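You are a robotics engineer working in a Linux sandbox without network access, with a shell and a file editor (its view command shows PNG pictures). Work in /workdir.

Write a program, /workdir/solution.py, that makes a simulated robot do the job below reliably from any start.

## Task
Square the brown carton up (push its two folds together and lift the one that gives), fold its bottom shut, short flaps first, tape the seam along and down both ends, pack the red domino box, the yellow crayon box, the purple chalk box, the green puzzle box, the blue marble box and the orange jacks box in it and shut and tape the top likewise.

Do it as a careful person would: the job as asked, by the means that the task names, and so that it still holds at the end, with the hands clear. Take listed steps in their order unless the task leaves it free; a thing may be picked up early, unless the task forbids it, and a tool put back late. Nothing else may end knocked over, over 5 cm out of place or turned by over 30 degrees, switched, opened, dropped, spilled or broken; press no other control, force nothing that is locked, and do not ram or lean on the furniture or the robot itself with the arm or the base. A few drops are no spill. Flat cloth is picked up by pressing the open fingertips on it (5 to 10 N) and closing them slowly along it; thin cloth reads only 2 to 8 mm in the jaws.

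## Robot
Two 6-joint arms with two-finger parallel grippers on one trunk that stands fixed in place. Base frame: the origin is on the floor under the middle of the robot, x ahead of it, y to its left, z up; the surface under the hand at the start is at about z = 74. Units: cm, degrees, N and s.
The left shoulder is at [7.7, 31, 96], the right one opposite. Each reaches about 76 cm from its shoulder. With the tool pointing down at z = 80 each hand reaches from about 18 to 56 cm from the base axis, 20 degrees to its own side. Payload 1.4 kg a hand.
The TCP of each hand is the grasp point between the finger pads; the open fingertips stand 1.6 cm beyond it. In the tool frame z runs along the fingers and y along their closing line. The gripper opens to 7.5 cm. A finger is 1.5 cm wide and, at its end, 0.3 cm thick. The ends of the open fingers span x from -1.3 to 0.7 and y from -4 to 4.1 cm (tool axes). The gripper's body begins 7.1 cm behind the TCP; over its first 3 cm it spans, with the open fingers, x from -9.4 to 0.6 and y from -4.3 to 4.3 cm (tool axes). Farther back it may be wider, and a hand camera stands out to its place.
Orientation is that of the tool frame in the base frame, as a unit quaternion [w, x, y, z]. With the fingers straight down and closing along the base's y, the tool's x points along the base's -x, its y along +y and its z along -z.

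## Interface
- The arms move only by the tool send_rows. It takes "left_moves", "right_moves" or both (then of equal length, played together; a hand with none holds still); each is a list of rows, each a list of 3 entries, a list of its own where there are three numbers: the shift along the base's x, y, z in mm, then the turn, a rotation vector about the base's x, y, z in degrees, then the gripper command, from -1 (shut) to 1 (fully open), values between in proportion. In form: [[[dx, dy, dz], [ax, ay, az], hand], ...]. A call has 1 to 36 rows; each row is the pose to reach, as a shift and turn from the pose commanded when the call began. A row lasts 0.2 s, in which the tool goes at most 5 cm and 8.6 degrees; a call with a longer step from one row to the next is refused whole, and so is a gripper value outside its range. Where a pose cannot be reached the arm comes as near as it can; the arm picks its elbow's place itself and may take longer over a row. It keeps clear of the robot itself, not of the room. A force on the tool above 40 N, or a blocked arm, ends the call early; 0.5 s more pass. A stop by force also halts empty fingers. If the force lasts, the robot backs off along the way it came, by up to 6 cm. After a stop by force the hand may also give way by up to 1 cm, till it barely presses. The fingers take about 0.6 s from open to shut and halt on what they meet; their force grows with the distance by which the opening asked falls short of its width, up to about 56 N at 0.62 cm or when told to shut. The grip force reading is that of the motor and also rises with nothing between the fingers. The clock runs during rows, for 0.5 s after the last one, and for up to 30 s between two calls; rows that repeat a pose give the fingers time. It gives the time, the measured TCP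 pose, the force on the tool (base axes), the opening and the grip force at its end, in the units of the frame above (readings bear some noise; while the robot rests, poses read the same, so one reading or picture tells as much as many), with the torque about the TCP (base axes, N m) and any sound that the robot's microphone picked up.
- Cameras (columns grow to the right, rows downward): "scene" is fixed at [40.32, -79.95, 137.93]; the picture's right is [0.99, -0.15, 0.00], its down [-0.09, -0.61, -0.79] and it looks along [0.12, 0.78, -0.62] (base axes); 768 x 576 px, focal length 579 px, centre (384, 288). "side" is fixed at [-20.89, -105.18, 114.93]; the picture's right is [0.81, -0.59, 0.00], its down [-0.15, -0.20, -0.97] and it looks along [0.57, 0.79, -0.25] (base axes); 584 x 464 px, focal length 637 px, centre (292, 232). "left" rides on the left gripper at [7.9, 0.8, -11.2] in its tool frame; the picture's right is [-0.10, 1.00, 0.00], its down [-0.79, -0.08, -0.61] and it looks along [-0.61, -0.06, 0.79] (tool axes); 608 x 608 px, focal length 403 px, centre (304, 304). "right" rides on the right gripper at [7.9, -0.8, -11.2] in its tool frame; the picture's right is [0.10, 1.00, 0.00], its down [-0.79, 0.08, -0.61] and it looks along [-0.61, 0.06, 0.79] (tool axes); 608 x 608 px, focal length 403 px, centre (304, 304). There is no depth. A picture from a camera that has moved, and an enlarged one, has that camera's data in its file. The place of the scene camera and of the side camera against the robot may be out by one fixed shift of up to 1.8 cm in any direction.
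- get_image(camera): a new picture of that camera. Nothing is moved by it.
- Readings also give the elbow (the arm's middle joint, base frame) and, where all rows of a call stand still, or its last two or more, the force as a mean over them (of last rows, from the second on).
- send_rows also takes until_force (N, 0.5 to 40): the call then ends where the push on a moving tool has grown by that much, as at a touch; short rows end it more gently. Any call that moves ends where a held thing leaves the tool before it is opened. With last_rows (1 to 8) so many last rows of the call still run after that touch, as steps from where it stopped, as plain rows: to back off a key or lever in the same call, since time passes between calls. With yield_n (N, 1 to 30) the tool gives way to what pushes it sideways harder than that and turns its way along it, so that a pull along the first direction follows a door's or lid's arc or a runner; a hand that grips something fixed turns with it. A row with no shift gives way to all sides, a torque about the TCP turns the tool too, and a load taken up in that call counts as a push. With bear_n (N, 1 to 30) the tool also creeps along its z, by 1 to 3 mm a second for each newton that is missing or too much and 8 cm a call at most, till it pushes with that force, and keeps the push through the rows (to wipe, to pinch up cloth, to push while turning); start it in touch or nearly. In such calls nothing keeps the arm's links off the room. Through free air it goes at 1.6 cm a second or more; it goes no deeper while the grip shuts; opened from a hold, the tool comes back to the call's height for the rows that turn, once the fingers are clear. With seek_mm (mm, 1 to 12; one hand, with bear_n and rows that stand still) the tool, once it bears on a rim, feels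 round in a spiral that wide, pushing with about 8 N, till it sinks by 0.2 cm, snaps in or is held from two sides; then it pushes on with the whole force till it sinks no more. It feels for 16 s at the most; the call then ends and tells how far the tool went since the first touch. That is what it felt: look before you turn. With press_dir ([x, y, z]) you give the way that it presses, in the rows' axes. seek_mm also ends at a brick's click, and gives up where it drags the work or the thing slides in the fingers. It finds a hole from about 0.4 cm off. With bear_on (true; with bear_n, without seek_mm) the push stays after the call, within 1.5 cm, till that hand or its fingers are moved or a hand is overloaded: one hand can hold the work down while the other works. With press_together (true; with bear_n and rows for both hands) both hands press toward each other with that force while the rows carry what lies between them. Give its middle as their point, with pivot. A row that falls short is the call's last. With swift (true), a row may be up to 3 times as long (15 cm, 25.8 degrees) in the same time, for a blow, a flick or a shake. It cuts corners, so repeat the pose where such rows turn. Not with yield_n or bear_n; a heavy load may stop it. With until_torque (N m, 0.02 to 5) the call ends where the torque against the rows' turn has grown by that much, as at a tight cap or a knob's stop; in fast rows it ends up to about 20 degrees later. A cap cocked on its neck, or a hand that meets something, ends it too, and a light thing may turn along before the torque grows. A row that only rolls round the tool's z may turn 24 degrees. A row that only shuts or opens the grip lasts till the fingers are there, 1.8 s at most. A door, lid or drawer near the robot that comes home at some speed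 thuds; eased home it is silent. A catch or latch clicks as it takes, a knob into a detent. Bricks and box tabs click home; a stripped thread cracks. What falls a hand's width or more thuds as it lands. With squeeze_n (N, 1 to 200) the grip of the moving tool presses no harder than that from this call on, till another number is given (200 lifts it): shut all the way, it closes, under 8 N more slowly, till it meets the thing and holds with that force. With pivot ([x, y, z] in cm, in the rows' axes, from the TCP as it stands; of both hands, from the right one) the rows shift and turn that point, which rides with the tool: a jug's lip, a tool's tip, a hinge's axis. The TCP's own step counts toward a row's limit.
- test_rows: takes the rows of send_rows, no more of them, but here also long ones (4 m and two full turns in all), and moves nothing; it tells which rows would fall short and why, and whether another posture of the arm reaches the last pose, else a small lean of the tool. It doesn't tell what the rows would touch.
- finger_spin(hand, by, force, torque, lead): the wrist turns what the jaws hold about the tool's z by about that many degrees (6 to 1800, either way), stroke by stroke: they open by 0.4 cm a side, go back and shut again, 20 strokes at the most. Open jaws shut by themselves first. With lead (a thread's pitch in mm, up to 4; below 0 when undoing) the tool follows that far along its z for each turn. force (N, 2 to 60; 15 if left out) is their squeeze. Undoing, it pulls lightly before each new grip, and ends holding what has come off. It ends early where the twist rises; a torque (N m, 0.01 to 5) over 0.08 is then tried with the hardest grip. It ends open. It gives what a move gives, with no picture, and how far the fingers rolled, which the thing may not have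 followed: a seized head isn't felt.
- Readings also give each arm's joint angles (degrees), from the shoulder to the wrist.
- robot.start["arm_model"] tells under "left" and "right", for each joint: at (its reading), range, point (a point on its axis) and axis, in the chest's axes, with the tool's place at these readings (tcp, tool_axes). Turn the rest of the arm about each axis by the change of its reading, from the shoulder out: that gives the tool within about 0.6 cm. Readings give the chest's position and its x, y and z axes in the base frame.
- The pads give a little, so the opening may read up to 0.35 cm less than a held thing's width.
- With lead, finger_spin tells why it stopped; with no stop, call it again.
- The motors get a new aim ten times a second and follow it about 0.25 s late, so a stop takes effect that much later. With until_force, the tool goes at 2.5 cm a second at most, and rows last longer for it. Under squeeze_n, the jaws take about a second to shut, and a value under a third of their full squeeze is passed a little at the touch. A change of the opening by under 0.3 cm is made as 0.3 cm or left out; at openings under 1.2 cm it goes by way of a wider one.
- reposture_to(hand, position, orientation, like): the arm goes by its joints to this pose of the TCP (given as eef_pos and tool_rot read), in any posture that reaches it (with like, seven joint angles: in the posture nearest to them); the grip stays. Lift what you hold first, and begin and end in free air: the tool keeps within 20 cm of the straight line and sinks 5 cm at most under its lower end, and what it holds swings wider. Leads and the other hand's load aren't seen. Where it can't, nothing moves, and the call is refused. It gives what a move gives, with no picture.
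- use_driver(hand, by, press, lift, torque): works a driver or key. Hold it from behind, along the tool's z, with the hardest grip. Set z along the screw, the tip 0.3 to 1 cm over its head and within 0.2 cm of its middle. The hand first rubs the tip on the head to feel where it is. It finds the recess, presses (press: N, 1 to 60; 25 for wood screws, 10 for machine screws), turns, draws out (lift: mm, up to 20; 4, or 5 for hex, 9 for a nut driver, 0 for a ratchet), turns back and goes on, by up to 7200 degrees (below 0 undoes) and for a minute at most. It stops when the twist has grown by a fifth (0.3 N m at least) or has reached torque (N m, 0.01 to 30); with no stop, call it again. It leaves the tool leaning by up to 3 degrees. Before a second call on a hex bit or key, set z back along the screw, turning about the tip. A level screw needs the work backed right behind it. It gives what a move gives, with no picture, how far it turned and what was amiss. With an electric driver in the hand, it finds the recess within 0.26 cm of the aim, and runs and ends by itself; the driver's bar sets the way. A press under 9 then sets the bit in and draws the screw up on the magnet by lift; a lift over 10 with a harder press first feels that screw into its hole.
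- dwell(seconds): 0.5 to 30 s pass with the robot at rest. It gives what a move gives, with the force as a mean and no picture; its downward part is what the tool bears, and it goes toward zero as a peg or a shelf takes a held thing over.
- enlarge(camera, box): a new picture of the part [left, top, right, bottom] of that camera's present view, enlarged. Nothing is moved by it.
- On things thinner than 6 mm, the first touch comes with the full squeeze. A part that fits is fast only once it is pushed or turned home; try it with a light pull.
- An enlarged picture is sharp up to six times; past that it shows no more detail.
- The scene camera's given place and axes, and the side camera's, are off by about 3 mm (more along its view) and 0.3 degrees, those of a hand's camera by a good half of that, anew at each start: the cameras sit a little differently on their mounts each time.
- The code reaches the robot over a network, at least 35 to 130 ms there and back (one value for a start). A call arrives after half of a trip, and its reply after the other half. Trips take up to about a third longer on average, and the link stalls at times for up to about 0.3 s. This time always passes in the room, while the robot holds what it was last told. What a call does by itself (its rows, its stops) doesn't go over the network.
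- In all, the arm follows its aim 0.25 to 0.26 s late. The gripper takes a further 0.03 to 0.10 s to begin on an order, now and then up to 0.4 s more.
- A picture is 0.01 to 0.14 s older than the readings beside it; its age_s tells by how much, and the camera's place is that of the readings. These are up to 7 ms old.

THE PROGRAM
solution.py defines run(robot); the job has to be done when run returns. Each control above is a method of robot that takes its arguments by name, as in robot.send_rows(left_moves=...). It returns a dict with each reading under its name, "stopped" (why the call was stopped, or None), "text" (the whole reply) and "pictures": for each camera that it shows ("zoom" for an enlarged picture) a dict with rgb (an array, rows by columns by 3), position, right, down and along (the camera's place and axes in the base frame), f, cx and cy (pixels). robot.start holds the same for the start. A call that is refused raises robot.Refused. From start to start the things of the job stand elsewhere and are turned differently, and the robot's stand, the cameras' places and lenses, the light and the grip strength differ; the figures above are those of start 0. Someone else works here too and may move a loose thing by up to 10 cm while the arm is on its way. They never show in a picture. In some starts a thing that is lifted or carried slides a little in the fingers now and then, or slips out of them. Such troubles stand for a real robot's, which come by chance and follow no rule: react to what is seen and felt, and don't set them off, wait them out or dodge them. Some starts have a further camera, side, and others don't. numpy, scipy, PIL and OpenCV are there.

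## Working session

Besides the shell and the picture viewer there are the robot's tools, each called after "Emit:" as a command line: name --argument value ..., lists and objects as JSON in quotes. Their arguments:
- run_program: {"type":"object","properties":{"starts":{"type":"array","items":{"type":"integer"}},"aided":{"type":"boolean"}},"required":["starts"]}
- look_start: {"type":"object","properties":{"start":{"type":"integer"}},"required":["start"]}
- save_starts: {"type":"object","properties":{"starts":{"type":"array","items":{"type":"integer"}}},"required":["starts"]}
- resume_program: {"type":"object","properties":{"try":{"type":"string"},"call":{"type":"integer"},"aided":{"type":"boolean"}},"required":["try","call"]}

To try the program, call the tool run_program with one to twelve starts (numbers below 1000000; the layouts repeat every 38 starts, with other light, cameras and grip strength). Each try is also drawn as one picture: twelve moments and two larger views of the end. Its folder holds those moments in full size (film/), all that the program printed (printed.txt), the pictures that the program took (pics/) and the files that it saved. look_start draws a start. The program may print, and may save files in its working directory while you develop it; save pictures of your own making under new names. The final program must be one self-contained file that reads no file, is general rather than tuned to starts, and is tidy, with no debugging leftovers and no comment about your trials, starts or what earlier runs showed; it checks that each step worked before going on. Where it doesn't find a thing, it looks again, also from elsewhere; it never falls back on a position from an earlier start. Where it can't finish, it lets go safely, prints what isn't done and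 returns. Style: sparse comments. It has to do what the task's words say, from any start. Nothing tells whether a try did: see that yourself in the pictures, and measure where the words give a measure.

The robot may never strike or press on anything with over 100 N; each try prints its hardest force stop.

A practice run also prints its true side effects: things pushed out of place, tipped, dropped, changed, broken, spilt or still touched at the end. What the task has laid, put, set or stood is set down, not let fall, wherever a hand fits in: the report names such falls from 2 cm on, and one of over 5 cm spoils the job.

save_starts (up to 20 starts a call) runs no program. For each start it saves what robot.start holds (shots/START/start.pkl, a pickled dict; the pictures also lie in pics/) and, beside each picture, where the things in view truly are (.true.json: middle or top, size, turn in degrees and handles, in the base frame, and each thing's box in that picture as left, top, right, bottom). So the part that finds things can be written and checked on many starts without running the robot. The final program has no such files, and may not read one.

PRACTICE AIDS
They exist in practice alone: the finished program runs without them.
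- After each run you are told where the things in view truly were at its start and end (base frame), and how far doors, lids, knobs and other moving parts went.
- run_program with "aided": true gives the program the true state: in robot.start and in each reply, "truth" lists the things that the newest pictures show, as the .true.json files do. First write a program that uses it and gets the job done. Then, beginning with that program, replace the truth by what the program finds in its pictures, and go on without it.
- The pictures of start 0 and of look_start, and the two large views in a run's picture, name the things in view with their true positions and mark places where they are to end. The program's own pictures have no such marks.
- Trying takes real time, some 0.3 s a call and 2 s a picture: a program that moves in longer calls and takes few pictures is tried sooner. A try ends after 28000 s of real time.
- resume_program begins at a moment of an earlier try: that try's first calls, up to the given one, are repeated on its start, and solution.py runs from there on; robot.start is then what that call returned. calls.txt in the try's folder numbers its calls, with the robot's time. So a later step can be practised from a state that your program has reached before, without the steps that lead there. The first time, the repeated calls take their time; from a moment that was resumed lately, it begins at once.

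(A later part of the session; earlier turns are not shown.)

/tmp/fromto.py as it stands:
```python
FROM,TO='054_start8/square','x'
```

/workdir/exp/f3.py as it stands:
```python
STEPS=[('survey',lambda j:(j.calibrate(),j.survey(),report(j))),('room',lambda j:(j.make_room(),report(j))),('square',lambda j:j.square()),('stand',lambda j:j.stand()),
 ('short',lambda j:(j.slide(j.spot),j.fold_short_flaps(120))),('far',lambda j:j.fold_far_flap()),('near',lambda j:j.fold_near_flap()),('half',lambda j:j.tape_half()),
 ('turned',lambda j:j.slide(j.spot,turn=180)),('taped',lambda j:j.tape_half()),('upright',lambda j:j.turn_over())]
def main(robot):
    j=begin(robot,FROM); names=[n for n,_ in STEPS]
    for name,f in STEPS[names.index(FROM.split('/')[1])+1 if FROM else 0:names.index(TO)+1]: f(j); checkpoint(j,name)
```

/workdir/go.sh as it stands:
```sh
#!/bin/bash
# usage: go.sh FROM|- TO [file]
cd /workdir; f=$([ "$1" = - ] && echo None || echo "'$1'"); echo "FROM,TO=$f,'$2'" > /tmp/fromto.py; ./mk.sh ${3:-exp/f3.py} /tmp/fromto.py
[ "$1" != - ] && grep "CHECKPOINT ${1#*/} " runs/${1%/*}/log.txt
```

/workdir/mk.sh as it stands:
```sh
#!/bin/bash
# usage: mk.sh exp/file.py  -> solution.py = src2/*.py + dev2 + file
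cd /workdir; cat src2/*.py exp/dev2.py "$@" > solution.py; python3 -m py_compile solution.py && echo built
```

```bash
cd /workdir; cat src2/a_kin.py src2/c_things.py src2/f_look.py
```

```text
from functools import lru_cache
from itertools import product

import cv2
import numpy as np
from scipy import ndimage
from scipy.optimize import least_squares
from scipy.spatial.transform import Rotation

# ---------------------------------------------------------------- geometry

X, Y, Z = np.eye(3)
TABLE = 74.0
HANDS = ("left", "right")
OTHER = {"left": "right", "right": "left"}
DOWN = np.diag([-1.0, 1.0, -1.0])
Q_LOW = np.array([-148.0, -88, 2, -88, 2, -118])
Q_HIGH = np.array([173.0, 118, 175, 88, 178, 118])
UPPER, FORE, FORE_BEND, WRIST = 26.4, 25.224, 13.76, 7.4
TCP_FROM_WRIST = np.array([4.4, 0, 16.63])
STIFFNESS = np.array([80.0, 80, 80, 10, 10, 10])  # N m/rad
STICTION = np.array([0.3, 1.2, 0.7, 0.9, 1.1, 1.0])  # degrees
FINGERTIP = np.array([0, 0, 1.6])


class Failure(Exception):
    pass


class Moved(Failure):
    pass


class Slipped(Failure):
    pass


def expect(condition, complaint):
    if not condition:
        raise Failure(complaint)


def vec(*a):
    return np.array(a, float)


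def unit(v):
    return np.asarray(v, float) / (np.linalg.norm(v) + 1e-12)


def sind(a):
    return np.sin(np.radians(a))


def cosd(a):
    return np.cos(np.radians(a))


def atand(y, x):
    return np.degrees(np.arctan2(y, x))


def wrap(a, period=360.0):
    return (a + period / 2) % period - period / 2


def rot(axis, deg):
    return cv2.Rodrigues(unit(axis) * np.radians(deg))[0]


def from_rotvec(deg):
    return cv2.Rodrigues(np.radians(np.asarray(deg, float)))[0]


def to_rotvec(R):
    return np.degrees(Rotation.from_matrix(R).as_rotvec())


def pose(p=(0, 0, 0), R=np.eye(3)):
    T = np.eye(4)
    T[:3, :3], T[:3, 3] = R, p
    return T


def inv(T):
    return pose(-T[:3, :3].T @ T[:3, 3], T[:3, :3].T)


def apply(T, pts):
    return np.asarray(pts, float) @ T[:3, :3].T + T[:3, 3]


def shifted(T, d):
    return pose(T[:3, 3] + d, T[:3, :3])


def turned(T, R, about):
    return pose(about + R @ (T[:3, 3] - about), R @ T[:3, :3])


def blend(A, B, t):
    turn = to_rotvec(B[:3, :3] @ A[:3, :3].T)
    return pose(A[:3, 3] + t * (B[:3, 3] - A[:3, 3]), from_rotvec(turn * t) @ A[:3, :3])


def gap(A, B):
    return np.linalg.norm(A[:3, 3] - B[:3, 3]), np.linalg.norm(to_rotvec(B[:3, :3] @ A[:3, :3].T))


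def aim(z, x):
    """Tool axes with the fingers along z and the camera's side as near to x as can be."""
    z = unit(z)
    y = unit(np.cross(z, x))
    return np.column_stack([np.cross(y, z), y, z])


def placed(x, y, yaw, z=TABLE):
    return pose((x, y, z), rot(Z, yaw))


def yaw_of(T):
    return atand(T[1, 0], T[0, 0])


def nudged(T, x):
    """The pose after a shift (cm) and a turn (degrees) in its own axes."""
    return T @ pose(x[:3], from_rotvec(x[3:6]))


def leaning(toward, deg):
    """The direction that points down, tilted by deg toward a level direction."""
    return -Z * cosd(deg) + np.asarray(toward, float) * sind(deg)


def reaching(p, R, point=FINGERTIP):
    """The pose with the axes R that puts a point of the tool at p."""
    return pose(np.asarray(p, float) - R @ point, R)


class Linkage:
    """An arm's kinematics, with the errors of its joints' zeros and of its place."""

    def __init__(self, hand):
        self.side = 1.0 if hand == "left" else -1.0
        self.offset, self.shift = np.zeros(6), np.zeros(3)

    @property
    def base(self):
        return vec(6, 30 * self.side, 96) + self.shift

    def chain(self, q):
        """Shoulder, elbow, wrist pitch joint, wrist centre and the tool's pose."""
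        s, q = self.side, q + self.offset
        yaw = rot(Z, -s * q[0])
        shoulder = self.base + 2 * yaw[:, 0]
        elbow = shoulder + UPPER * yaw @ vec(sind(q[1]), 0, cosd(q[1]))
        a = q[1] + q[2] - FORE_BEND
        pitch = elbow + FORE * yaw @ vec(sind(a), 0, cosd(a))
        Rp = yaw @ rot(Y, q[1] + q[2] + q[3] - 180)
        wrist = pitch - WRIST * Rp[:, 2]
        R = Rp @ rot(X, s * (q[4] - 90)) @ rot(Z, s * q[5]) @ DOWN
        return shoulder, elbow, pitch, wrist, pose(wrist + R @ TCP_FROM_WRIST, R)

    def fk(self, q):
        return self.chain(q)[4]

    def ik(self, T):
        """Joint angles, and their margin in degrees to the nearest limit (negative: out of reach)."""
        s = self.side
        w = T[:3, 3] - T[:3, :3] @ TCP_FROM_WRIST - self.base
        yaw = atand(w[1], w[0])
        M = rot(Z, -yaw) @ T[:3, :3] @ DOWN
        roll = -np.degrees(np.arcsin(np.clip(M[1, 2], -1, 1)))
        pitch, spin = atand(M[0, 2], M[2, 2]), atand(M[1, 0], M[1, 1])
        r, h = np.hypot(w[0], w[1]) - 2 + WRIST * sind(pitch), w[2] + WRIST * cosd(pitch)
        d = np.hypot(r, h)
        bend = np.degrees(np.arccos(np.clip((d * d - UPPER ** 2 - FORE ** 2) / (2 * UPPER * FORE), -1, 1)))
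        q2 = atand(r, h) - atand(FORE * sind(bend), UPPER + FORE * cosd(bend))
        q3 = bend + FORE_BEND
        q = vec(-s * yaw, q2, q3, pitch + 180 - q2 - q3, 90 + s * roll, s * spin) - self.offset
        return q, min((q - Q_LOW).min(), (Q_HIGH - q).min(), 6 * (UPPER + FORE - 0.4 - d))

    def margin(self, *poses):
        return min(self.ik(T)[1] for T in poses)

    def give(self, q, force, point):
        """The degrees by which the joints give while they exert this force at a point of the tool."""
        s = self.side
        shoulder, elbow, pitch, wrist, T = self.chain(q)
        across = rot(Z, -s * q[0])[:, 1]
        axes = [-s * Z, across, across, across, s * np.cross(across, unit(pitch - wrist)), -s * T[:3, 2]]
        places = [self.base, shoulder, elbow, pitch, wrist, wrist]
        torque = np.einsum("ij,ij->i", axes, np.cross(apply(T, point) - places, force)) / 100
        return np.degrees(torque / STIFFNESS)

    def eased(self, T, point=FINGERTIP, margin=3.0):
        """The pose, pitched about a point of the tool by as little as its reach asks for."""
        p = apply(T, point)
        across = np.cross(Z, apply(T, -TCP_FROM_WRIST) - self.base)
        best = None
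        for deg in sorted(np.arange(-30, 61.0), key=abs):
            U = turned(T, rot(across, -deg), p)
            m = self.margin(U)
            if m >= margin:
                return U
            if best is None or m > best[0] + 0.2:
                best = m, U
        return best[1]


# ---------------------------------------------------------------- the things

LONG, WIDE, BOARD, FLAP, HINGE = 11.0, 7.5, 0.35, 7.62, 4.57


def panels(wall, bottom, top, frame):
    """The carton's boards. In the frame, at its middle, x runs along the long walls and y to its top."""
    lean, parts = WIDE * vec(cosd(wall), 0, sind(wall)), []
    folds = [-LONG * X - lean, LONG * X - lean, LONG * X + lean, -LONG * X + lean]
    for i in range(4):
        a, b = folds[i], folds[(i + 1) % 4]
        half, hinge = np.linalg.norm(b - a) / 2, HINGE - BOARD * (i % 2)
        T = frame @ pose((a + b) / 2, np.column_stack([unit(b - a), Y, np.cross(unit(b - a), Y)]))
        parts.append(block((-half, half), (-hinge, hinge), (-BOARD, 0), "card", T))
        for end, angle in ((-1, bottom[i]), (1, top[i])):
            if angle is not None:
                F = T @ pose((0, end * hinge, -BOARD / 2), rot(X, end * angle))
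                parts.append(block((0.25 - half, half - 0.25), (0, end * FLAP), (-BOARD / 2, BOARD / 2), "card", F))
    return parts


OPEN, SHUT = (0, 0, 0, 0), (90, 90, 90, 90)


@lru_cache(maxsize=None)
def carton(roll, wall=90, bottom=OPEN, top=OPEN):
    """The carton on the table, rolled about its length: 0 on a long wall, -90 bottom up, 90 upright."""
    frame = pose(R=rot(X, roll))
    low = min(part.corners[:, 2].min() for part in panels(wall, bottom, top, frame))
    shape = Shape(panels(wall, bottom, top, shifted(frame, -low * Z)), 1.0)
    shape.middle, shape.roll, shape.wall = -low, roll, wall
    return shape


TOYS = {"red": (10, 4.8, 3.4), "yellow": (9.2, 5.2, 2.2), "purple": (8.5, 4.5, 2.6),
        "green": (7.5, 5.5, 3.6), "blue": (7, 5, 3.6), "orange": (6.2, 4.4, 3.0)}


@lru_cache(maxsize=None)
def toy(colour, size):
    shape = Shape([block((-size[0] / 2, size[0] / 2), (-size[1] / 2, size[1] / 2), (0, size[2]), colour)], 0.6)
    shape.size = size
    return shape


ROLLER, HANDLE = vec(10.9, -6.1, 3.2), vec(-8.6, -3.0, 2.3)
GUN = Shape([disc((0, 0), 5.4, (0.8, 5.6), "tape"), disc((0, 0), 3.75, (5.5, 5.7), "red"),
             block((-18.8, -5.8), (-4.1, -1.9), (1.7, 4.1), "red"), disc(ROLLER, 1.2, (0.8, 5.6), "black")], 0.7)
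SIGN = Shape([block((0, 0.4), (-21.1, 21.1), (0, 30.1), "white", pose(R=rot(Y, 30)))], 1.5)


# ---------------------------------------------------------------- finding things

# the colour that gives a thing away, its height and the size of its patch
MARKS = {"carton": ("card", 0.5, 20), "gun": ("tape", 4, 8), **{c: (c, 0.7 * s[2], 4) for c, s in TOYS.items()}}
BENCH = np.array([(x, y, TABLE + 2) for x in (32, 44, 56) for y in range(-50, 40, 12)], float)


class Lookout:
    """Knows where the things are."""

    def __init__(self, robot):
        self.bot = Bot(robot)
        self.things, self.held, self.table, self.table_views = self.bot.obstacles, {}, None, []

    def where(self, name):
        return self.things[name][1]

    def corners(self, name):
        shape, T = self.things[name]
        return apply(T, shape.corners)

    def glance(self, hand, target, away=34.0):
        """A view of the target from the hand's camera, or None if the arm cannot get one."""
        bot, arm, choices = self.bot, self.bot.arm[hand], []
        home = unit((arm.base - target) * (1, 1, 0))
        for rise, bearing, far in product((75, 60, 45, 33), (0, -35, 35), (1, 1.3)):
            side = rot(Z, bearing) @ home
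            T = watching(target, target + far * away * (side * cosd(rise) + Z * sind(rise)), side)
            q, margin = arm.ik(T)
            if margin > 5 and bot.room(hand, q) > 4:
                choices.append((abs(rise - 65) + abs(bearing) / 3 + 50 * far, T))
        if not choices:
            return None
        bot.travel(hand, min(choices, key=lambda c: c[0])[1])
        return bot.view(hand)

    def scan(self, view, name, shapes):
        """The best sighting of the thing among the patches of its colour, or None."""
        colour, height, size = MARKS[name]
        others = [(s, T) for n, (s, T) in self.things.items() if n in ("gun", "sign") and n != name]
        found = []
        for p in spots(view, colour, height, size, 4):
            taken = any(s.clearance(apply(inv(T), p + 2 * Z)) < 1 for s, T in others)
            if not taken and (name not in TOYS or self.table is None or self.table.inset([p]) > -4):
                found += [locate([view], shape, pose(p), 2 + size / 3, 90 if name in TOYS else 180) for shape in shapes]
        return max((s for s in found if s.sure), key=lambda s: s.merit, default=None)

    def sweep(self, hands, near):
        """Views of the table: the scene camera's, then the hands', nearest first."""
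        self.bot.stand_back(BENCH if near is None else near + 6 * np.vstack([np.eye(3), -np.eye(3)[:2]]))
        yield self.bot.view("scene", vec(46, 8, TABLE) if near is None else near, 32)
        yield self.bot.view("scene")
        targets = [(h, vec(x, y * self.bot.arm[h].side, TABLE)) for h in hands for y in (15, 55, 35, -5) for x in (42, 62)]
        if near is not None:
            targets = [(hands[0], near)] + sorted(targets, key=lambda t: np.linalg.norm(t[1] - near))
        for hand, target in targets:
            self.bot.stand_back(target[None], [h for h in HANDS if h != hand])
            view = self.glance(hand, target)
            if view:
                yield view

    def search(self, name, shapes, hands=HANDS):
        near = self.where(name)[:3, 3] if name in self.things else None
        for view in self.sweep(hands, near):
            seen = self.scan(view, name, shapes)
            if seen:
                self.things[name] = seen.shape, seen.T
                return view
        raise Failure(f"the {name} is not to be found")

    def see_carton(self, shapes=None, guess=None, reach=1.5, turn=5.0, free=()):
        """Finds the carton near the guess, in the likeliest of these shapes. The free hands may go and look."""
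        bot = self.bot
        shapes, guess = shapes or [self.things["carton"][0]], self.where("carton") if guess is None else guess
        middle = guess[:3, 3] + shapes[0].middle * Z
        bot.stand_back(apply(guess, shapes[0].corners[::3]), free)
        views = [bot.view("scene", middle, 21 + reach)]

        def best(reach, turn):
            return max((locate(views, shape, guess, reach, turn) for shape in shapes), key=lambda s: s.merit)

        seen = best(reach, turn)
        if not seen.sure:
            views += [self.glance(h, middle, 40) if h in free else bot.view(h) for h in HANDS]
            views = [v for v in views if v]
            seen = best(reach, turn)
        if not seen.sure:
            views[0] = bot.view("scene", middle, 36)
            seen = best(14, 45)
        expect(seen.sure, "the carton is not to be seen as it should be")
        self.things["carton"] = seen.shape, seen.T
        return views

    def calibrate(self):
        """Takes the flat carton as a target, to learn where the hands and the cameras truly are."""
        bot = self.bot
        for _ in range(3):
            self.search("carton", [FLAT])
            bot.stand_back(self.corners("carton")[::3])
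            T = self.where("carton")
            views = [bot.view("scene", T[:3, 3], 26)]
            sign = locate([bot.view("scene")], SIGN, pose(T[:3, 3] + 24 * X), 26, 45)
            if sign.sure:
                self.things["sign"] = SIGN, sign.T
            for hand in HANDS:
                for U in viewpoints(bot, hand, T[:3, 3], 8):
                    bot.travel(hand, U)
                    views.append(bot.view(hand))
                bot.stand_back(self.corners("carton")[::3], [hand])
            views.append(bot.view("scene", T[:3, 3], 26))
            fits = [(v, resect(v, FLAT, T, 2 if v.camera == "scene" else 6)) for v in views]
            fits = [(v, cov) for v, cov in fits if cov is not None]
            T, misfit = adjust(bot, fits, T)
            good = [v.camera for (v, _), m in zip(fits, misfit) if m < 6]
            if good.count("scene") == 2 and min(good.count(h) for h in HANDS) >= 5:
                break
        else:
            raise Failure("the cameras and the arms do not agree")
        for h, arm in bot.arm.items():
            arm.goal, arm.turning = bot.read(h), bot.joints(h)
        for view in views:
            view.T = bot.lens(view)
        self.things["carton"], self.table_views = (FLAT, T), views[::2]

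    def survey(self):
        bot = self.bot
        bot.stand_back(BENCH)
        whole, close = bot.view("scene"), bot.view("scene", vec(48, 14, TABLE), 30)
        if "sign" in self.things:
            self.things["sign"] = SIGN, locate([whole], SIGN, self.where("sign"), 4, 4).T
        looks = [self.glance("right", vec(x, y, TABLE), 40) for x, y in ((58, -58), (38, -62))]
        looks = [v for v in looks if v]
        self.table, self.table_views = Tabletop(self.table_views + [whole] + looks), []
        for name, views in [("gun", looks + [whole])] + [(colour, [close, whole]) for colour in TOYS]:
            shape = GUN if name == "gun" else toy(name, TOYS[name])
            seen = next(filter(None, (self.scan(v, name, [shape]) for v in views)), None)
            if seen:
                self.things[name] = shape, seen.T
            else:
                self.search(name, [shape], HANDS[::-1] if name == "gun" else HANDS)
        self.gun_home = self.where("gun")
```

```bash
cd /workdir; cat src2/g_hand.py
```

```text
# ---------------------------------------------------------------- handling

POSTURES = np.array([aim(leaning(rot(Z, way) @ X, lean), rot(Z, spin) @ X) for lean in (0, 15, 30, 45, 60)
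                     for way in range(0, 360 if lean else 1, 30) for spin in range(5, 365, 30)])
TOY_SQUEEZE, TOY_WEIGHT, GUN_WEIGHT = 18, 1.2, 4.5


def both(function, *args, **options):
    return {h: function(h, *args, **options) for h in HANDS}


def each(value):
    return {h: value for h in HANDS}


def backed(T, by=1.0):
    """The pose from which a grip is approached."""
    return shifted(T, by * (4.5 * Z - 3.5 * T[:3, 2]))


def toy_grip(size, flip, lean, along, depth):
    """The tool's pose in a toy's frame; the fingers lean away from the camera's side, and reach depth below its top."""
    R = rot(Z, flip) @ aim(leaning(X, lean), -X)
    corner = vec(0.7 if lean > 0 else -1.3, 0, 1.6)
    p = reaching((along, 0, 0), R, vec(-0.3, 0, 1.2))[:3, 3] * (1, 1, 0)
    return pose(p + Z * (max(size[2] - depth, 0.4) - (R @ corner)[2]), R)


class Handler(Lookout):
    """Takes things, puts them down and slides the carton."""

    def clearance(self, pts, but=()):
        """How far the points keep from the things."""
        near = [(s, T) for name, (s, T) in self.things.items()
                if name not in but and np.linalg.norm(pts - T[:3, 3], axis=1).min() < (12 if name in TOYS else 40)]
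        return min([s.clearance(apply(inv(T), pts)).min() for s, T in near], default=9.0)

    def ease(self, hand, T, opening, but=()):
        """How well the hand can come to this grip: at least 0 if it can, and 1 with room to spare."""
        arm, stations = self.bot.arm[hand], [T, backed(T, 0.4), backed(T)]
        reach = arm.margin(T, stations[2]) - 2
        if reach < 0:
            return reach - 9
        pts = np.vstack([apply(U, outline(opening)) for U in stations[:2]])
        body = pts[np.tile(outline(opening)[:, 2] < -3, 2)]
        return min(1.0, reach / 8, self.clearance(pts, but) - 0.25, body[:, 2].min() - TABLE - 1.5)

    def take(self, hand, name, plan, squeeze, width, weight):
        """Grips a thing and lifts it a little. plan() gives the grip in its frame, the opening, and the grip's skew."""
        bot, arm = self.bot, self.bot.arm[hand]
        for _ in range(5):
            grip, opening, skew = plan()
            shape, T = self.things[name]
            bot.jaws(**{hand: opening}, rows=2)
            bot.make_way(hand, T @ skew @ grip)
            bot.travel(hand, backed(T @ skew @ grip))
            bot.settle(hand, tries=1)
            seen = locate([bot.view(hand)], shape, T, 1.5, 10)
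            if not seen.sure:
                self.find(name)
                continue
            self.things[name] = shape, seen.T
            if gap(seen.T, T)[0] > 1.2 or gap(seen.T, T)[1] > 8:
                continue
            goal = seen.T @ skew @ grip
            bot.move(**{hand: backed(goal, 0.5)})
            bot.settle(hand, within=0.15)
            bot.move(**{hand: goal}, step=1.0)
            bot.settle(hand, within=0.3, tries=2 * int(bot.miss(hand)[2] < 1.0))
            if np.linalg.norm(bot.miss(hand)) < 0.9:
                bot.jaws(**{hand: 0}, squeeze=squeeze, rows=7)
                if abs(bot.width(hand) - width + 0.1) < 0.5:
                    slid_by = inv(skew) @ inv(seen.T) @ bot.read(hand)
                    arm.carry(shape, shifted(grip, (slid_by[:3, 3] - grip[:3, 3]) * (1, 0, 1)), weight)
                    self.held[hand] = name, self.things.pop(name)[0]
                    bot.move(**{hand: shifted(goal, 3.5 * Z)}, step=1.2)
                    return
                bot.jaws(**{hand: opening})
            bot.move(**{hand: backed(goal)})
            self.find(name)
        raise Failure(f"the {name} cannot be gripped")

    def release(self, hand, T, opening):
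        """Lowers what the hand holds till it rests at T, and opens."""
        bot, arm = self.bot, self.bot.arm[hand]
        goal = T @ arm.grip
        bot.move(**{hand: shifted(goal, 1.5 * Z)}, step=1.5)
        bot.settle(hand, tries=2)
        bot.move(**{hand: goal}, step=0.5)
        arm.weight = 0.0
        bot.press(**{hand: -1.0 * Z}, rows=3)
        bot.press(**{hand: 0 * Z}, rows=1)
        bot.jaws(**{hand: opening}, rows=4)
        name, shape = self.held.pop(hand)
        self.things[name] = shape, T
        arm.carry()

    def put(self, hand, T, opening):
        bot, arm = self.bot, self.bot.arm[hand]
        goal = T @ arm.grip
        bot.make_way(hand, goal)
        bot.travel(hand, shifted(goal, 4.5 * Z), step=2.5)
        self.release(hand, T, opening)
        bot.move(**{hand: backed(goal)}, step=1.5)

    def find(self, name):
        if name == "gun":
            self.search(name, [GUN], HANDS[::-1])
            return
        (a, b, c), before = TOYS[name], self.where(name)
        shapes = [toy(name, size) for size in ((a, b, c), (a, c, b), (b, c, a))]
        self.search(name, shapes, HANDS if before[1, 3] > 0 else HANDS[::-1])
        shape, T = self.things[name]
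        self.things[name] = shape, slid(T, (0, 0, 180 * (T[:3, 0] @ before[:3, 0] < 0)))

    def find_dropped(self):
        """Looks for whatever has slipped out of a hand."""
        bot = self.bot
        bot.jaws(**{hand: 0 for hand in self.held})
        for hand, (name, shape) in list(self.held.items()):
            if bot.width(hand) < 1.0:
                T = bot.read(hand) @ inv(bot.arm[hand].grip)
                bot.arm[hand].carry()
                del self.held[hand]
                self.things[name] = shape, placed(T[0, 3], T[1, 3], yaw_of(T))
                bot.move(**{hand: shifted(bot.goal(hand), 5 * Z)})
                self.find(name)

    def toy_grips(self, hand, name):
        """Ways to grip the toy, the best first: their merit, the grip, the opening and the skew."""
        (shape, T), found = self.things[name], []
        size, arm = shape.size, self.bot.arm[hand]
        for twist, tilt in ((0, 0), (12, 0), (-12, 0), (0, 9), (0, -9), (12, 9), (-12, 9), (12, -9), (-12, -9)):
            skew = pose(Z * 3 * sind(abs(tilt)), rot(Z, twist) @ rot(X, tilt))
            for flip, lean, along, depth in product((0, 180), (-15, 0, 15, 30, 42, 52), (0, -1, 1), (2.6, 1.6)):
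                grip = toy_grip(size, flip, lean, along * (size[0] / 2 - 2.2), depth)
                if arm.margin(T @ skew @ grip) < 2:
                    continue
                for spare in (2.2, 1.3)[:1 + (twist == 0)]:
                    opening = min(7.5, size[1] + spare + abs(twist) / 20)
                    ease = self.ease(hand, T @ skew @ grip, opening, [name])
                    cost = abs(twist) / 30 + abs(tilt) / 20 + abs(lean) / 150 + 0.2 * abs(along) - 0.15 * (depth + spare)
                    if ease > -0.4:
                        found.append((min(ease, 0.7) * (1 if ease > 0 else 5) - cost, grip, opening, skew))
            if len(found) > 30 and max(f[0] for f in found) > 1:
                break
        return sorted(found, key=lambda f: -f[0])

    def poking(self, hand, points, but):
        """The hand's poses, all turned alike, with a shut fingertip on each of the points; or None."""
        arm = self.bot.arm[hand]
        away = unit((np.mean(points, 0) - arm.base) * (1, 1, 0))
        for least, lean, spin in product((5, 0.5), (20, 32, 42, 50, 56, 62), (0, 80, -80)):
            R = aim(leaning(away, lean), rot(Z, spin) @ -away)
            poses = [reaching(p, R, vec(0.7 * cosd(spin), 0, 1.6)) for p in points]
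            body = np.vstack([apply(T, outline(0.0)[outline(0.0)[:, 2] < -3]) for T in poses])
            if arm.margin(*poses, shifted(poses[0], 2.5 * Z)) > least:
                if body[:, 2].min() > TABLE + 2 and self.clearance(body, but) > 0.8:
                    return poses
        return None

    def drag(self, paths, force):
        """Presses the fingertips down on something, and draws it along by their friction."""
        bot = self.bot
        bot.move(**{h: shifted(path[0], 1.3 * Z) for h, path in paths.items()})
        bot.settle(*paths, tries=1)
        bot.move(**{h: path[0] for h, path in paths.items()}, push={h: -force * Z for h in paths}, rows=4)
        bot.move(**{h: path[1:] + path[-1:] for h, path in paths.items()}, step=0.9)
        lags = {h: -bot.miss(h) * (1, 1, 0) for h in paths}
        bot.move(**{h: shifted(path[-1], lags[h]) for h, path in paths.items()}, rows=3)
        bot.move(**{h: path[-1] for h, path in paths.items()}, rows=2)
        bot.move(**{h: shifted(path[-1], 4.5 * Z) for h, path in paths.items()}, push={h: 0 * Z for h in paths}, rows=5)

    def draw_near(self, name):
        """Drags a toy closer that lies beyond a grip."""
        bot, (shape, T) = self.bot, self.things[name]
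        hand = min(HANDS, key=lambda h: np.linalg.norm(bot.arm[h].base - T[:3, 3]))
        home = unit((bot.arm[hand].base - T[:3, 3]) * (1, 1, 0))
        ways = [far * rot(Z, a) @ home for far in (9, 6) for a in (0, 25, -25, 50, -50)]
        way = max(ways, key=lambda d: min(2.0, *(self.clearance(self.corners(name) + t * d, [name]) for t in (0.5, 1))))
        top = T[:3, 3] + shape.size[2] * Z + 0.8 * home
        path = self.poking(hand, [top, top + way], [name])
        expect(path, f"the {name} box is out of reach")
        bot.jaws(**{hand: 0}, rows=2)
        bot.make_way(hand, path[0])
        bot.travel(hand, shifted(path[0], 4 * Z + 3 * home))
        self.drag({hand: path}, 4)
        self.things[name] = shape, shifted(T, way)
        self.find(name)

    def free_places(self, name, xs, ys, yaws, zones=()):
        """Poses on the table for a thing, each with its distance from the others and from the zones."""
        shape, places = self.things[name][0], []
        rim = shape.rows[::2, 0]
        for x, y, yaw in product(xs, ys, yaws):
            T = placed(x, y, yaw)
            pts = apply(T, rim)
            if self.table.inset(pts) > 1.0 and all(zone.outside(pts).min() > 0.7 for zone in zones):
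                places.append((self.clearance(pts, [name]), T))
        return places

    def move_toy(self, name, places):
        """Brings a toy to the first of these places that a hand can serve."""
        for _ in range(6):
            options = sorted(((g[0] + 0.2 * (h == "left"), h, *g[1:]) for h in HANDS for g in self.toy_grips(h, name)),
                             key=lambda o: -o[0])[:40]
            choice = next(((o, T) for least in (0.7, 0) for first in (options[:8], options[8:]) for T in places()
                           for o in first if self.ease(o[1], T @ o[2], o[3], [name]) >= least), None)
            if choice is None:
                self.draw_near(name)
                continue
            (_, hand, grip, opening, skew), target = choice
            planned = self.things[name]

            def plan():
                off = gap(self.where(name), planned[1])
                if self.things[name][0] is not planned[0] or off[0] > 1.2 or off[1] > 8:
                    raise Moved(f"the {name} box has moved")
                return grip, opening, skew

            try:
                self.take(hand, name, plan, TOY_SQUEEZE, planned[0].size[1], TOY_WEIGHT)
                return self.put(hand, target, opening)
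            except Moved:
                pass
            except Slipped:
                self.find_dropped()
        raise Failure(f"the {name} box cannot be moved")

    def approach(self, **poses):
        """Brings the hands near the carton, and makes sure that it is still where it was."""
        self.bot.make_way(*next(iter(poses.items())))
        for hand, T in poses.items():
            self.bot.travel(hand, T)
        before = self.where("carton")
        self.see_carton()
        moved = gap(before, self.where("carton"))
        if moved[0] > 1.2 or moved[1] > 4:
            raise Moved("the carton has moved")

    def lay_out(self, place):
        """Drags the flat carton to a place, with its length across the robot."""
        for _ in range(8):
            T = self.where("carton")
            turn = wrap(-90 - yaw_of(T))
            if np.linalg.norm(T[:2, 3] - place) < 2 and abs(turn) < 5:
                return
            frames = [blend(T, placed(*place, yaw_of(T) + np.clip(turn, -65, 65)), t) for t in np.linspace(0, 1, 7)]
            for bearing in (125, 100, 145):
                way = frames[3][:3, :3].T @ rot(Z, bearing) @ X
                paths = {h: self.poking(h, [apply(F, r * way + 0.9 * Z) for F in frames], ["carton"])
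                         for h, r in (("left", 10), ("right", -8.5))}
                if all(paths.values()):
                    break
            expect(all(paths.values()), "the hands cannot reach the carton")
            self.bot.jaws(left=0, right=0, rows=2)
            self.approach(**{h: shifted(path[0], 4.5 * Z) for h, path in paths.items()})
            self.drag(paths, 3.5)
            self.things["carton"] = FLAT, frames[-1]
            self.see_carton(reach=3, turn=12, free=HANDS)
        raise Failure("the carton does not slide")

    def fingering(self, hand, frames, normal, half, height):
        """The hand's poses, one for each frame of the carton, with a fingertip on the middle of this face."""
        arm, top = self.bot.arm[hand], self.things["carton"][0].corners[:, 2].max()
        pts = outline(0.0) - FINGERTIP
        far = np.linalg.norm(pts, axis=1)
        middle = blend(frames[0], frames[-1], 0.5)
        choices = []
        for follow in (1.0, 0.5, 0.0)[:1 + 2 * (gap(frames[0], frames[-1])[1] > 10)]:
            poses, scores = [], []
            for T in frames:
                R = rot(Z, (1 - follow) * wrap(yaw_of(middle) - yaw_of(T))) @ POSTURES
                p = pts @ R.transpose(0, 2, 1)
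                z = p[..., 2] + height
                out = -np.where((far < 2.5) & (z < top), p @ normal, 9).min(1)
                room = np.minimum(np.maximum(p @ normal + out[:, None], z - top), z)
                scores.append((room / np.minimum(far, 9).clip(1))[:, far > 2.5].min(1))
                poses.append((R, np.outer(half + out, normal) + height * Z))
            for i, score in enumerate(np.min(scores, 0)):
                if score > 0.08:
                    choices.append((min(score, 0.4), [T @ reaching(p[i], R[i]) for T, (R, p) in zip(frames, poses)]))
        best = (-np.inf, None)
        for score, path in sorted(choices, key=lambda c: -c[0]):
            if 50 * score + 15 < best[0]:
                break
            above = shifted(path[0], 5 * Z + 2.5 * frames[0][:3, :3] @ normal)
            merit = 50 * score + min(15, arm.margin(path[0], path[-1])) - 3 * abs(path[0][2, 2] + 0.8)
            if merit > best[0] and arm.margin(above, *path) > 2:
                qs = [arm.ik(T)[0] for T in path]
                room = min(self.clearance(apply(T, outline(0.0)), ["carton"]) for T in path)
                trunk = min(distance(arm.balls(q)[:45], TRUNK) for q in qs)
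                if np.abs(np.diff(qs, axis=0)).max() < 60 and trunk > 1:
                    best = max(best, (merit + 10 * min(0, room - 1), path), key=lambda b: b[0])
        return best[1]

    def clamp(self, normal, goal):
        """One stroke: presses the fingertips on two opposite faces and takes the carton to the goal."""
        bot, (shape, T) = self.bot, self.things["carton"]
        half = (vec(LONG, WIDE, 0) + BOARD) @ np.abs(normal)
        count = 1 + int(np.ceil(max(gap(T, goal)[1] / 23, gap(T, goal)[0] / 12, 1)))
        frames = [blend(T, goal, t) for t in np.linspace(0, 1, count)]
        normals = {"left": normal, "right": -normal}
        paths = {h: self.fingering(h, frames, n, half, shape.middle - 0.7) for h, n in normals.items()}
        if not all(paths.values()):
            return False

        def outward(hand, i):
            return frames[i][:3, :3] @ normals[hand]

        def hands(i, out, up=0.0):
            return {h: shifted(paths[h][i], out * outward(h, i) + up * Z) for h in HANDS}

        def squeeze(i):
            return {h: -6 * outward(h, i) for h in HANDS}

        bot.jaws(left=0, right=0, rows=2)
        self.approach(**hands(0, 2.5, 5))
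        bot.move(**hands(0, 1.5), step=1.5)
        bot.settle(*HANDS)
        bot.move(**hands(0, 0), push=squeeze(0), rows=6)
        out = np.mean([bot.miss(h) @ outward(h, 0) for h in HANDS])
        for i in range(1, count if abs(out) < 1.3 else 0):
            bot.move(**hands(i, out), push=squeeze(i), step=1.0, turn=4)
        i = -1 if abs(out) < 1.3 else 0
        bot.move(**hands(i, out + 0.5), push=each(0 * Z), rows=4)
        bot.move(**{h: [hands(i, 2.5)[h], hands(i, 3.5, 5)[h]] for h in HANDS}, step=1.5)
        self.things["carton"] = shape, frames[i]
        self.see_carton(reach=3, turn=12, free=HANDS)
        return True

    def slide(self, place, turn=0.0, within=(1.5, 4.0)):
        """Slides the carton to a place, with its length across the robot; turn adds a half turn."""
        shape, T = self.things["carton"]
        turn += wrap(-90 - yaw_of(T), 180)
        for _ in range(10):
            T = self.where("carton")
            if np.linalg.norm(T[:2, 3] - place) < within[0] and abs(turn) < within[1]:
                self.things["carton"] = shape, T if T[1, 0] < 0 else slid(T, (0, 0, 180))
                return
            strokes = []
            for normal, most in product((X, Y, -X, -Y), (46, 32, 18)):
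                bearing = wrap(yaw_of(T) + atand(normal[1], normal[0]) - 90)
                step = np.clip(bearing + turn, -most, most) - bearing
                if abs(bearing) < 62 and (abs(turn - step) < max(abs(turn) - 8, 0.1) or abs(turn) < within[1]):
                    strokes.append((abs(turn - step) + abs(bearing) / 10, normal, step))
            strokes.sort(key=lambda s: s[0])
            goals = [(n, placed(*(T[:2, 3] + t * (place - T[:2, 3])), yaw_of(T) + step))
                     for t in (1, 0.5) for _, n, step in strokes]
            expect(any(self.clamp(*g) for g in goals), "the hands cannot reach round the carton")
            turn -= wrap(yaw_of(self.where("carton")) - yaw_of(T))
        raise Failure("the carton does not slide")
```

```bash
cd /workdir; cat src2/h_gun.py exp/dev2.py exp/x1.py; cat l.sh t.sh o.sh v.sh dev/ed.py
```

```text
# ---------------------------------------------------------------- the tape gun

TAPING_GRIP = pose(HANDLE, aim(leaning(X, 15), X))
CARRYING_GRIPS = [reaching((along, HANDLE[1], 0.7), aim(leaning(way * X, lean), -X), vec(0.7 * (way > 0) - 1.3 * (way < 0), 0, 1.6))
                  for lean, way in ((15, 1), (28, 1), (40, 1), (50, 1), (0, 1), (15, -1)) for along in (-9.5, -11.5, -14)]


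class Gunner(Handler):
    """Moves the tape gun, and lays tape with it."""

    def carrying_grip(self, *poses):
        for least in (0.5, 0):
            for grip in CARRYING_GRIPS:
                clear = GUN.parts[0].outside(apply(grip, outline(2.2))).min() > 0.3
                if clear and all(self.ease("right", T @ grip, 5.5, ["gun"]) >= least for T in poses):
                    return grip
        return None

    def move_gun(self, T):
        def plan():
            grip = self.carrying_grip(self.where("gun"), T)
            expect(grip is not None, "the tape gun is out of reach")
            return grip, 5.5, np.eye(4)

        self.take("right", "gun", plan, 200, 2.2, GUN_WEIGHT)
        self.put("right", T, 5.5)
        self.see_gun()

    def see_gun(self):
        seen = locate([self.bot.view("right")], GUN, self.where("gun"), 3, 15)
        if seen.sure:
            self.things["gun"] = GUN, seen.T
        else:
            self.find("gun")

    def gun_ready(self, T, least=0.0):
        return (self.ease("right", T @ TAPING_GRIP, 5.5, ["gun"]) >= least
                and all(zone.outside(apply(T, GUN.corners)).min() > 0 for zone in self.zones))

    def stage_gun(self):
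        """Lays the gun out of the way, turned so that the wrist can take it for taping."""
        for _ in range(3):
            now = self.where("gun")
            if self.gun_ready(now):
                return
            places = self.free_places("gun", np.arange(32, 66, 3), np.arange(-76, -44, 3), (10, 22, 35, -110, -125), self.zones)
            places.sort(key=lambda p: gap(p[1], now)[0] + gap(p[1], now)[1] / 8 - 3 * min(p[0], 4))
            T = next((T for least in (0.9, 0.3) for room, T in places
                      if room > 1.5 and self.gun_ready(T, least) and self.carrying_grip(now, T) is not None), None)
            expect(T is not None, "there is no place within reach for the tape gun")
            self.move_gun(T)
        raise Failure("the tape gun cannot be laid ready")

    def return_gun(self):
        for _ in range(3):
            off = gap(*(T @ pose((-4, -1, 0)) for T in (self.where("gun"), self.gun_home)))
            if off[0] < 2 and off[1] < 10:
                return
            self.move_gun(self.gun_home)
        raise Failure("the tape gun is not back in its place")

    def pick_gun(self):
        def plan():
            if not self.gun_ready(self.where("gun")):
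                raise Moved("the tape gun has moved")
            self.gun_rest = self.where("gun")
            return TAPING_GRIP, 5.5, np.eye(4)

        self.take("right", "gun", plan, 200, 2.2, GUN_WEIGHT)
        self.feel_grip("right")

    def feel_grip(self, hand):
        """Sees how the held thing sits between the pads."""
        bot, arm, (name, shape) = self.bot, self.bot.arm[hand], self.held[hand]
        view, tool = bot.view(hand), bot.read(hand)

        def slip(T, x):
            return tool @ pose((x[0], 0, x[1]), rot(Y, x[2])) @ inv(tool) @ T

        guess = tool @ inv(arm.grip)
        tries = [Sighting([view], shape, slip(guess, x), (0.8, 0.5, 0.3, 0.2), slip, (0.5, 0.5, 5.0))
                 for x in [(0, 0, 0)] + [s * d for d in np.diag((1.2, 1.0, 10)) for s in (-1, 1)]]
        seen = max(tries, key=lambda s: s.merit - 0.1 * gap(s.T, guess)[0])
        grip = inv(seen.T) @ tool if seen.share > 0.5 and seen.count > 25 else arm.grip
        arm.carry(shape, grip, arm.weight, apply(inv(grip), ROLLER) if name == "gun" else FINGERTIP)

    def strip(self, B, midway):
        """Rolls tape up the right end wall and along the seam to past its middle. B lies amid the upper hinges."""
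        bot, arm, u = self.bot, self.bot.arm["right"], B[:3, 0]
        aside = 0.0

        def roller_at(x, z, tilt):
            down, axle = leaning(-u, tilt), np.cross(u, Z)
            R = np.column_stack([down, np.cross(axle, down), axle])
            return reaching(apply(B, (x, aside, z)), R, ROLLER) @ arm.grip

        def go(x, z, tilt=12, push=(0, 0), step=0.6, rows=2, steer=0.6):
            nonlocal aside
            bot.move(right=roller_at(x, z, tilt), push={"right": push[0] * u + push[1] * Z}, step=step, turn=4, rows=rows)
            at = apply(inv(B), bot.tip("right"))
            aside = np.clip(aside - steer * at[1], -2, 2)
            return at

        wall = LONG + BOARD + 1.2
        bot.travel("right", roller_at(wall + 5, -6, 12), step=2.5)
        self.feel_grip("right")
        go(wall + 2.5, -6, steer=0)
        bot.settle("right")
        bot.heard = ""
        at = go(wall, -6, push=(-1, 0))
        at = go(at[0], -6, push=(-3, 0))
        for z in (-6, -4.2, -2.4, -0.8):
            at = go(at[0], z, push=(-5, 1))
        expect(abs(at[0] - wall) < 3, "the roller is not on the carton's wall")
        edge, top = at[0], 1.5
        go(edge - 0.2, top - 1.1, push=(-4, 0))
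        go(edge - 0.8, top + 0.2, push=(-1, 0))
        go(edge - 1.8, top + 0.2)
        at = go(edge - 1.8, top, push=(-1, -6), rows=4)
        for x, tilt in ((7.5, 15), (5.5, 15), (4, 15), (2, 22), (0, 25), (-2, 25)):
            if x == 2:
                midway()
            at = go(x, np.clip(at[2], top - 1.2, top + 1), tilt, push=(-2, -7))
        go(at[0], at[2], 30, steer=0, rows=4)
        go(at[0], at[2] + 4, 35, steer=0, step=1)
        for x, z in ((8, 10), (16, 10), (24, 10)):
            if "snap" not in bot.heard:
                go(x, z, 30, step=2, steer=0)

# ---- development helpers
import json, pickle, time, os, traceback
np.set_printoptions(precision=2, suppress=True, linewidth=200)
_LOG = open('log.txt', 'a'); _TR = open('trace.txt', 'a'); _JL = open('joints.pk', 'ab'); DRY = False; _J = [None]; _N = [0]; _T = {}; _T0 = time.time()
def log(*a):
    print(*a, file=_LOG, flush=True)
def origin(skip=()):
    fs = [f for f in traceback.extract_stack() if f.filename.endswith('solution.py') and not f.name.startswith(('_', '<', 'origin')) and f.name not in skip]
    return '>'.join(f'{f.name}:{f.lineno}' for f in fs[-2:])
class Counter:
    def __init__(self, robot, n=0):
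        self._r, self.n, self.start, self.Refused = robot, n, robot.start, robot.Refused
    def __getattr__(self, name):
        f = getattr(self._r, name)
        def g(**k):
            self.n += 1; r = f(**k)
            if not DRY and name in ('send_rows', 'dwell') and _J[0]:
                b = _J[0].bot; old, b.last = b.last, r
                pickle.dump((self.n, name, k, {h: (a.nominal.ik(a.sent)[0], b.joints(h), a.way.copy(), a.trim.copy(), a.push.copy(), a.weight) for h, a in b.arm.items()}), _JL); _JL.flush(); b.last = old
            if r.get('truth') and r.get('pictures'): _T.update({t['name']: dict(t, n=self.n) for t in r['truth']})
            return r
        return g
class _P(pickle.Pickler):
    def persistent_id(self, o):
        if isinstance(o, type) and globals().get(o.__name__) is o and o.__module__ == Bot.__module__: return o.__name__
        if isinstance(o, Counter): return 'robot'
class _U(pickle.Unpickler):
    def persistent_load(self, k): return self.robot if k == 'robot' else globals()[k]
def checkpoint(j, name):
    if DRY: log('#', name); return
    with open(name + '.ck', 'wb') as f: _P(f).dump((j.bot.robot.n, _N[0], j))
    log(f'CHECKPOINT {name} call {j.bot.robot.n} t {j.bot.last["clock"]} real {time.time()-_T0:.0f}')
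def begin(robot, ck=None):
    rob = Counter(robot)
    if ck is None: _J[0] = Job(rob)
    else:
        u = _U(open('/workdir/runs/' + ck + '.ck', 'rb')); u.robot = rob; rob.n, _N[0], _J[0] = u.load()
        for a in _J[0].bot.arm.values(): a.__dict__.setdefault('lag', np.array([-STICTION, STICTION]))
    return _J[0]
def fresh(): return {k: t for k, t in _T.items() if t['n'] >= _J[0].bot.robot.n - 3}
def flaps(T): return {''.join(w[0] for w in k.split()[2:]): t['now'] for k, t in T.items() if k.startswith('brown carton') and 'now' in t}
def cshort(T=None):
    T = fresh() if T is None else T; f = flaps(T); c = T.get('brown carton'); w = f.get('lw', f.get('rw', 180 - f['bw'] if 'bw' in f else None))
    return (f"{c['centre']} yaw {c['yaw']} tilt {c['tilt']}" if c else '-') + f' wall {w} ' + ' '.join(f'{k}={v:.0f}' for k, v in sorted(f.items()) if k.endswith('f') and abs(v) > 2)
def keep(v, tag):
    _N[0] += 1; name = f's{_N[0]:03d}_{tag}_{v.camera}'; cv2.imwrite(name + '.png', v.raw[..., ::-1]); j = _J[0]
    with open(name + '.pk', 'wb') as f: _P(f).dump(dict(T=v.T, f=v.f, c=v.centre, free=np.packbits(v.free > .5), gains=j.bot.gains.get(v.camera), things={k: t for k, t in j.things.items()}, truth=fresh(), camera=v.camera))
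_view = Bot.view
def _viewed(self, camera, around=None, radius=0.0, picture=None):
    picture = picture or self.picture(camera, around, radius); v = _view(self, camera, picture=picture); v.raw = picture['rgb']
    if not DRY: keep(v, origin(('view', 'glance', 'sweep', 'snap')).split('>')[-1].split(':')[0])
    return v
Bot.view = _viewed
def snap(tag='', cam='side', around=None, r=24):
    j = _J[0]; b = j.bot
    if DRY: return
    if cam not in b.robot.start['pictures'] and cam == 'side' and not hasattr(b, 'side'): cam = 'scene'
    around = j.where('carton')[:3, 3] + 11 * Z if around is None else np.asarray(around, float)
    if cam == 'side':
        if not hasattr(b, 'side'): b.side = b.robot.start['pictures']['side']
        old, b.scene = b.scene, b.side; whole = View(b.side, camera_pose(b.side)); b.scene = old
        H, W = whole.free.shape; s = whole.f * r / np.linalg.norm(around - whole.T[:3, 3]); uv = whole.project(around)
        p = b.robot.enlarge(camera='side', box=[int(c) for c in (max(0, uv[0] - s * 4 / 3), max(0, uv[1] - s), min(W, uv[0] + s * 4 / 3), min(H, uv[1] + s))])['pictures']['zoom']
    else: p = b.picture(cam, around, r)
    _N[0] += 1; cv2.imwrite(f's{_N[0]:03d}_{tag}_snap.png', p['rgb'][..., ::-1]); log('  TRUE', tag, cshort())
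def brief(tag, hands=HANDS):
    b = _J[0].bot; log(f"  {tag} " + ' | '.join(f"{h[0]} {b.tip(h).round(1)} e{b.miss(h).round(1)} w{b.width(h)}" for h in hands))
def show(T): return f'({T[0,3]:.1f},{T[1,3]:.1f},{yaw_of(T):.0f})'
_send = Bot.send
def _sent(self, rows, opening=None, **o):
    why = _send(self, rows, opening, **o)
    if not DRY:
        print(self.robot.n, origin(('play', 'move', 'press')), *[f"{h[0]} {self.tip(h).round(1)} e{self.miss(h).round(1)} r{gap(self.read(h), self.goal(h))[1]:.0f} w{self.width(h)}" + (f" p{self.arm[h].push.round(0)}" if np.any(self.arm[h].push) else '') for h in HANDS if h in rows or np.any(self.arm[h].push)], *[l for l in self.last['text'].splitlines() if l.startswith('heard')], file=_TR, flush=True)
    if why: log('  !! STOP', origin(('play', 'move', 'press', 'settle', 'travel')), why[:130])
    return why
Bot.send = _sent
_play = Bot.play
def _played(self, poses, push=None, **o):
    for h, path in poses.items():
        ms = [self.arm[h].ik(T) for T in path]; i = int(np.argmin([m[1] for m in ms]))
        if ms[i][1] < -1: log('  !! REACH', origin(('play', 'move', 'press', 'settle')), h, path[i][:3, 3], ms[i][0].round(0), round(ms[i][1], 1))
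    return _play(self, poses, push, **o)
Bot.play = _played
_see = Lookout.see_carton
def _seen(self, shapes=None, guess=None, *a, **k):
    g = self.where('carton') if guess is None else guess; views = _see(self, shapes, guess, *a, **k); sh, T = self.things['carton']
    if not DRY:
        s = Sighting(views, sh, T, (.2,)); log(f'  see {origin(("see_carton",))} {show(g)}->{show(T)} r{sh.roll} w{sh.wall} n{s.count} sh{s.share:.2f} sc{s.score:.2f} v{len(views)} |', cshort())
    return views
Lookout.see_carton = _seen
_adjust = adjust
def adjust(bot, fits, T):
    U, m = _adjust(bot, fits, T); log('  cal', ''.join(v.camera[0] for v, _ in fits), m.round(0).astype(int), show(U), bot.arm['left'].offset.round(1), bot.arm['right'].offset.round(1)); return U, m
def true_of(name):
    return next((t for k, t in _T.items() if k.startswith(name if name != 'gun' else 'red tape gun') and (name == 'gun' or k.endswith('box'))), None)
def report(j):
    out = []
    for k, (s, T) in j.things.items():
        t = true_of(k) if k in TOYS or k == 'gun' else None
        if t and k == 'gun': T = T @ pose((-4.0, -.8, 0))
        out.append(f'{k}{show(T)}' + (f'e{(T[:2,3]-t["centre"][:2]).round(1)}{wrap(yaw_of(T)-t["yaw"],180):.0f}' if t else ''))
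    log('  ', ' '.join(out))
_Failure_init = Failure.__init__
def _failing(self, *a):
    _Failure_init(self, *a); log('  !! FAIL', origin(('expect', 'play', 'move', 'press', 'settle')), str(a[0])[:100] if a else '')
Failure.__init__ = _failing
def run(robot):
    try: main(robot)
    except Exception as e:
        log('ABORT', repr(e)[:200], [(f.name, f.lineno) for f in traceback.extract_tb(e.__traceback__)][1:])
        if not DRY and 'carton' in _J[0].things: snap('abort', r=30)
def watch(fn, every=1, split=0, r=24):
    """after each move made by the function fn: log the truth and keep a picture"""
    old = Bot.move; k = [0]
    def move(self, *a, **o):
        hands = [h for h in HANDS if h in o]; line = sys._getframe(1).f_lineno
        if sys._getframe(1).f_code.co_name != fn: return old(self, *a, **o)
        parts = [o]
        if split and all(isinstance(o[h], list) for h in hands): parts = [{**o, **{h: o[h][i] for h in hands}} for i in range(len(o[hands[0]]))]
        elif split and not any(isinstance(o[h], list) for h in hands) and any(np.any(self.arm[h].push) for h in hands):
            n = max(1, int(max(gap(self.goal(h), o[h])[0] for h in hands) / split)); parts = [{**o, **{h: blend(self.goal(h), o[h], (i + 1) / n) for h in hands}} for i in range(n)]
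        for p in parts:
            old(self, *a, **p)
            if not DRY and any(np.any(self.arm[h].push) for h in HANDS):
                k[0] += 1
                if k[0] % every == 0: snap(f'{fn}{line}', r=r); brief('    ')
    Bot.move = move
import sys
def main(robot):
    j=begin(robot,FROM); old=Bot.move
    def tl(tag):
        j.bot.robot.get_image(camera='scene'); b=j.bot; T=fresh()
        log(tag,b.last['clock'],cshort(),*[f"{h[0]} e{b.miss(h).round(1)} r{to_rotvec(b.read(h)[:3,:3]@b.goal(h)[:3,:3].T).round(0)} F{np.round(b.last[h+'_contact_force'])}" for h in HANDS])
    def move(self,*a,**o):
        if isinstance(o.get('left'),list):
            for k in range(3): self.robot.dwell(seconds=2); tl('hold')
            g={h:self.goal(h) for h in HANDS}
            for t in (.2,.4,.6,.8,1):
                old(self,**{h:blend(g[h],o[h][0],t) for h in HANDS}); tl(f'rot{t}')
            for i in (1,2): old(self,**{h:o[h][i] for h in HANDS},step=1,turn=3.5); tl(f'step{i}')
            raise Failure('end')
        old(self,*a,**o)
    Bot.move=move; j.stand()
#!/bin/bash
cd /workdir; d=$(ls -d runs/* | tail -1); for f in ${d%%_*}_*/log.txt; do echo $f; grep -v "${1:-^$}" $f | cut -c1-230; done
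#!/bin/bash
# usage: t.sh from to : trace lines of the last run
cd /workdir; d=${RUN:-$(ls -d runs/* | tail -1)}; awk -v a=$1 -v b=$2 '$1>=a && $1<=b' $d/trace.txt | sed 's/  */ /g; s/\[ /[/g; s/ \]/]/g' | cut -c1-220
#!/bin/bash
# usage: o.sh cols width n1 n2 ... (picture numbers of the last run; RUN=dir to choose)
cd /workdir; d=${RUN:-$(ls -d runs/* | tail -1)}; c=$1; w=$2; shift 2; fs=""; for n in "$@"; do fs="$fs $(ls $d/s$(printf %03d $n)_*.png)"; done; python3 dev/ov.py $c $w $fs
#!/bin/bash
# usage: v.sh cols width [glob] [rundir]
cd /workdir; rm -f pics/a.png; d=${4:-$(ls -d runs/* | tail -1)}; python3 dev/mont.py pics/a.png $1 $2 $(ls $d/s${3:-*}.png) 2>/dev/null
def sub(f,a,b,n=1):
    f=f if '/' in f else next(x for x in __import__('glob').glob('/workdir/src2/'+f+'_*.py'))
    s=open(f).read(); assert a in s,(f,a); open(f,'w').write(s.replace(a,b) if n==0 else s.replace(a,b,n))
def between(f,a,b,new):
    f=f if '/' in f else next(x for x in __import__('glob').glob('/workdir/src2/'+f+'_*.py'))
    s=open(f).read(); i=s.index(a); k=s.index(b,i+1) if b else len(s); open(f,'w').write(s[:i]+new+s[k:])
```

```bash
cd /workdir; ./go.sh - upright
```

```text
built
```

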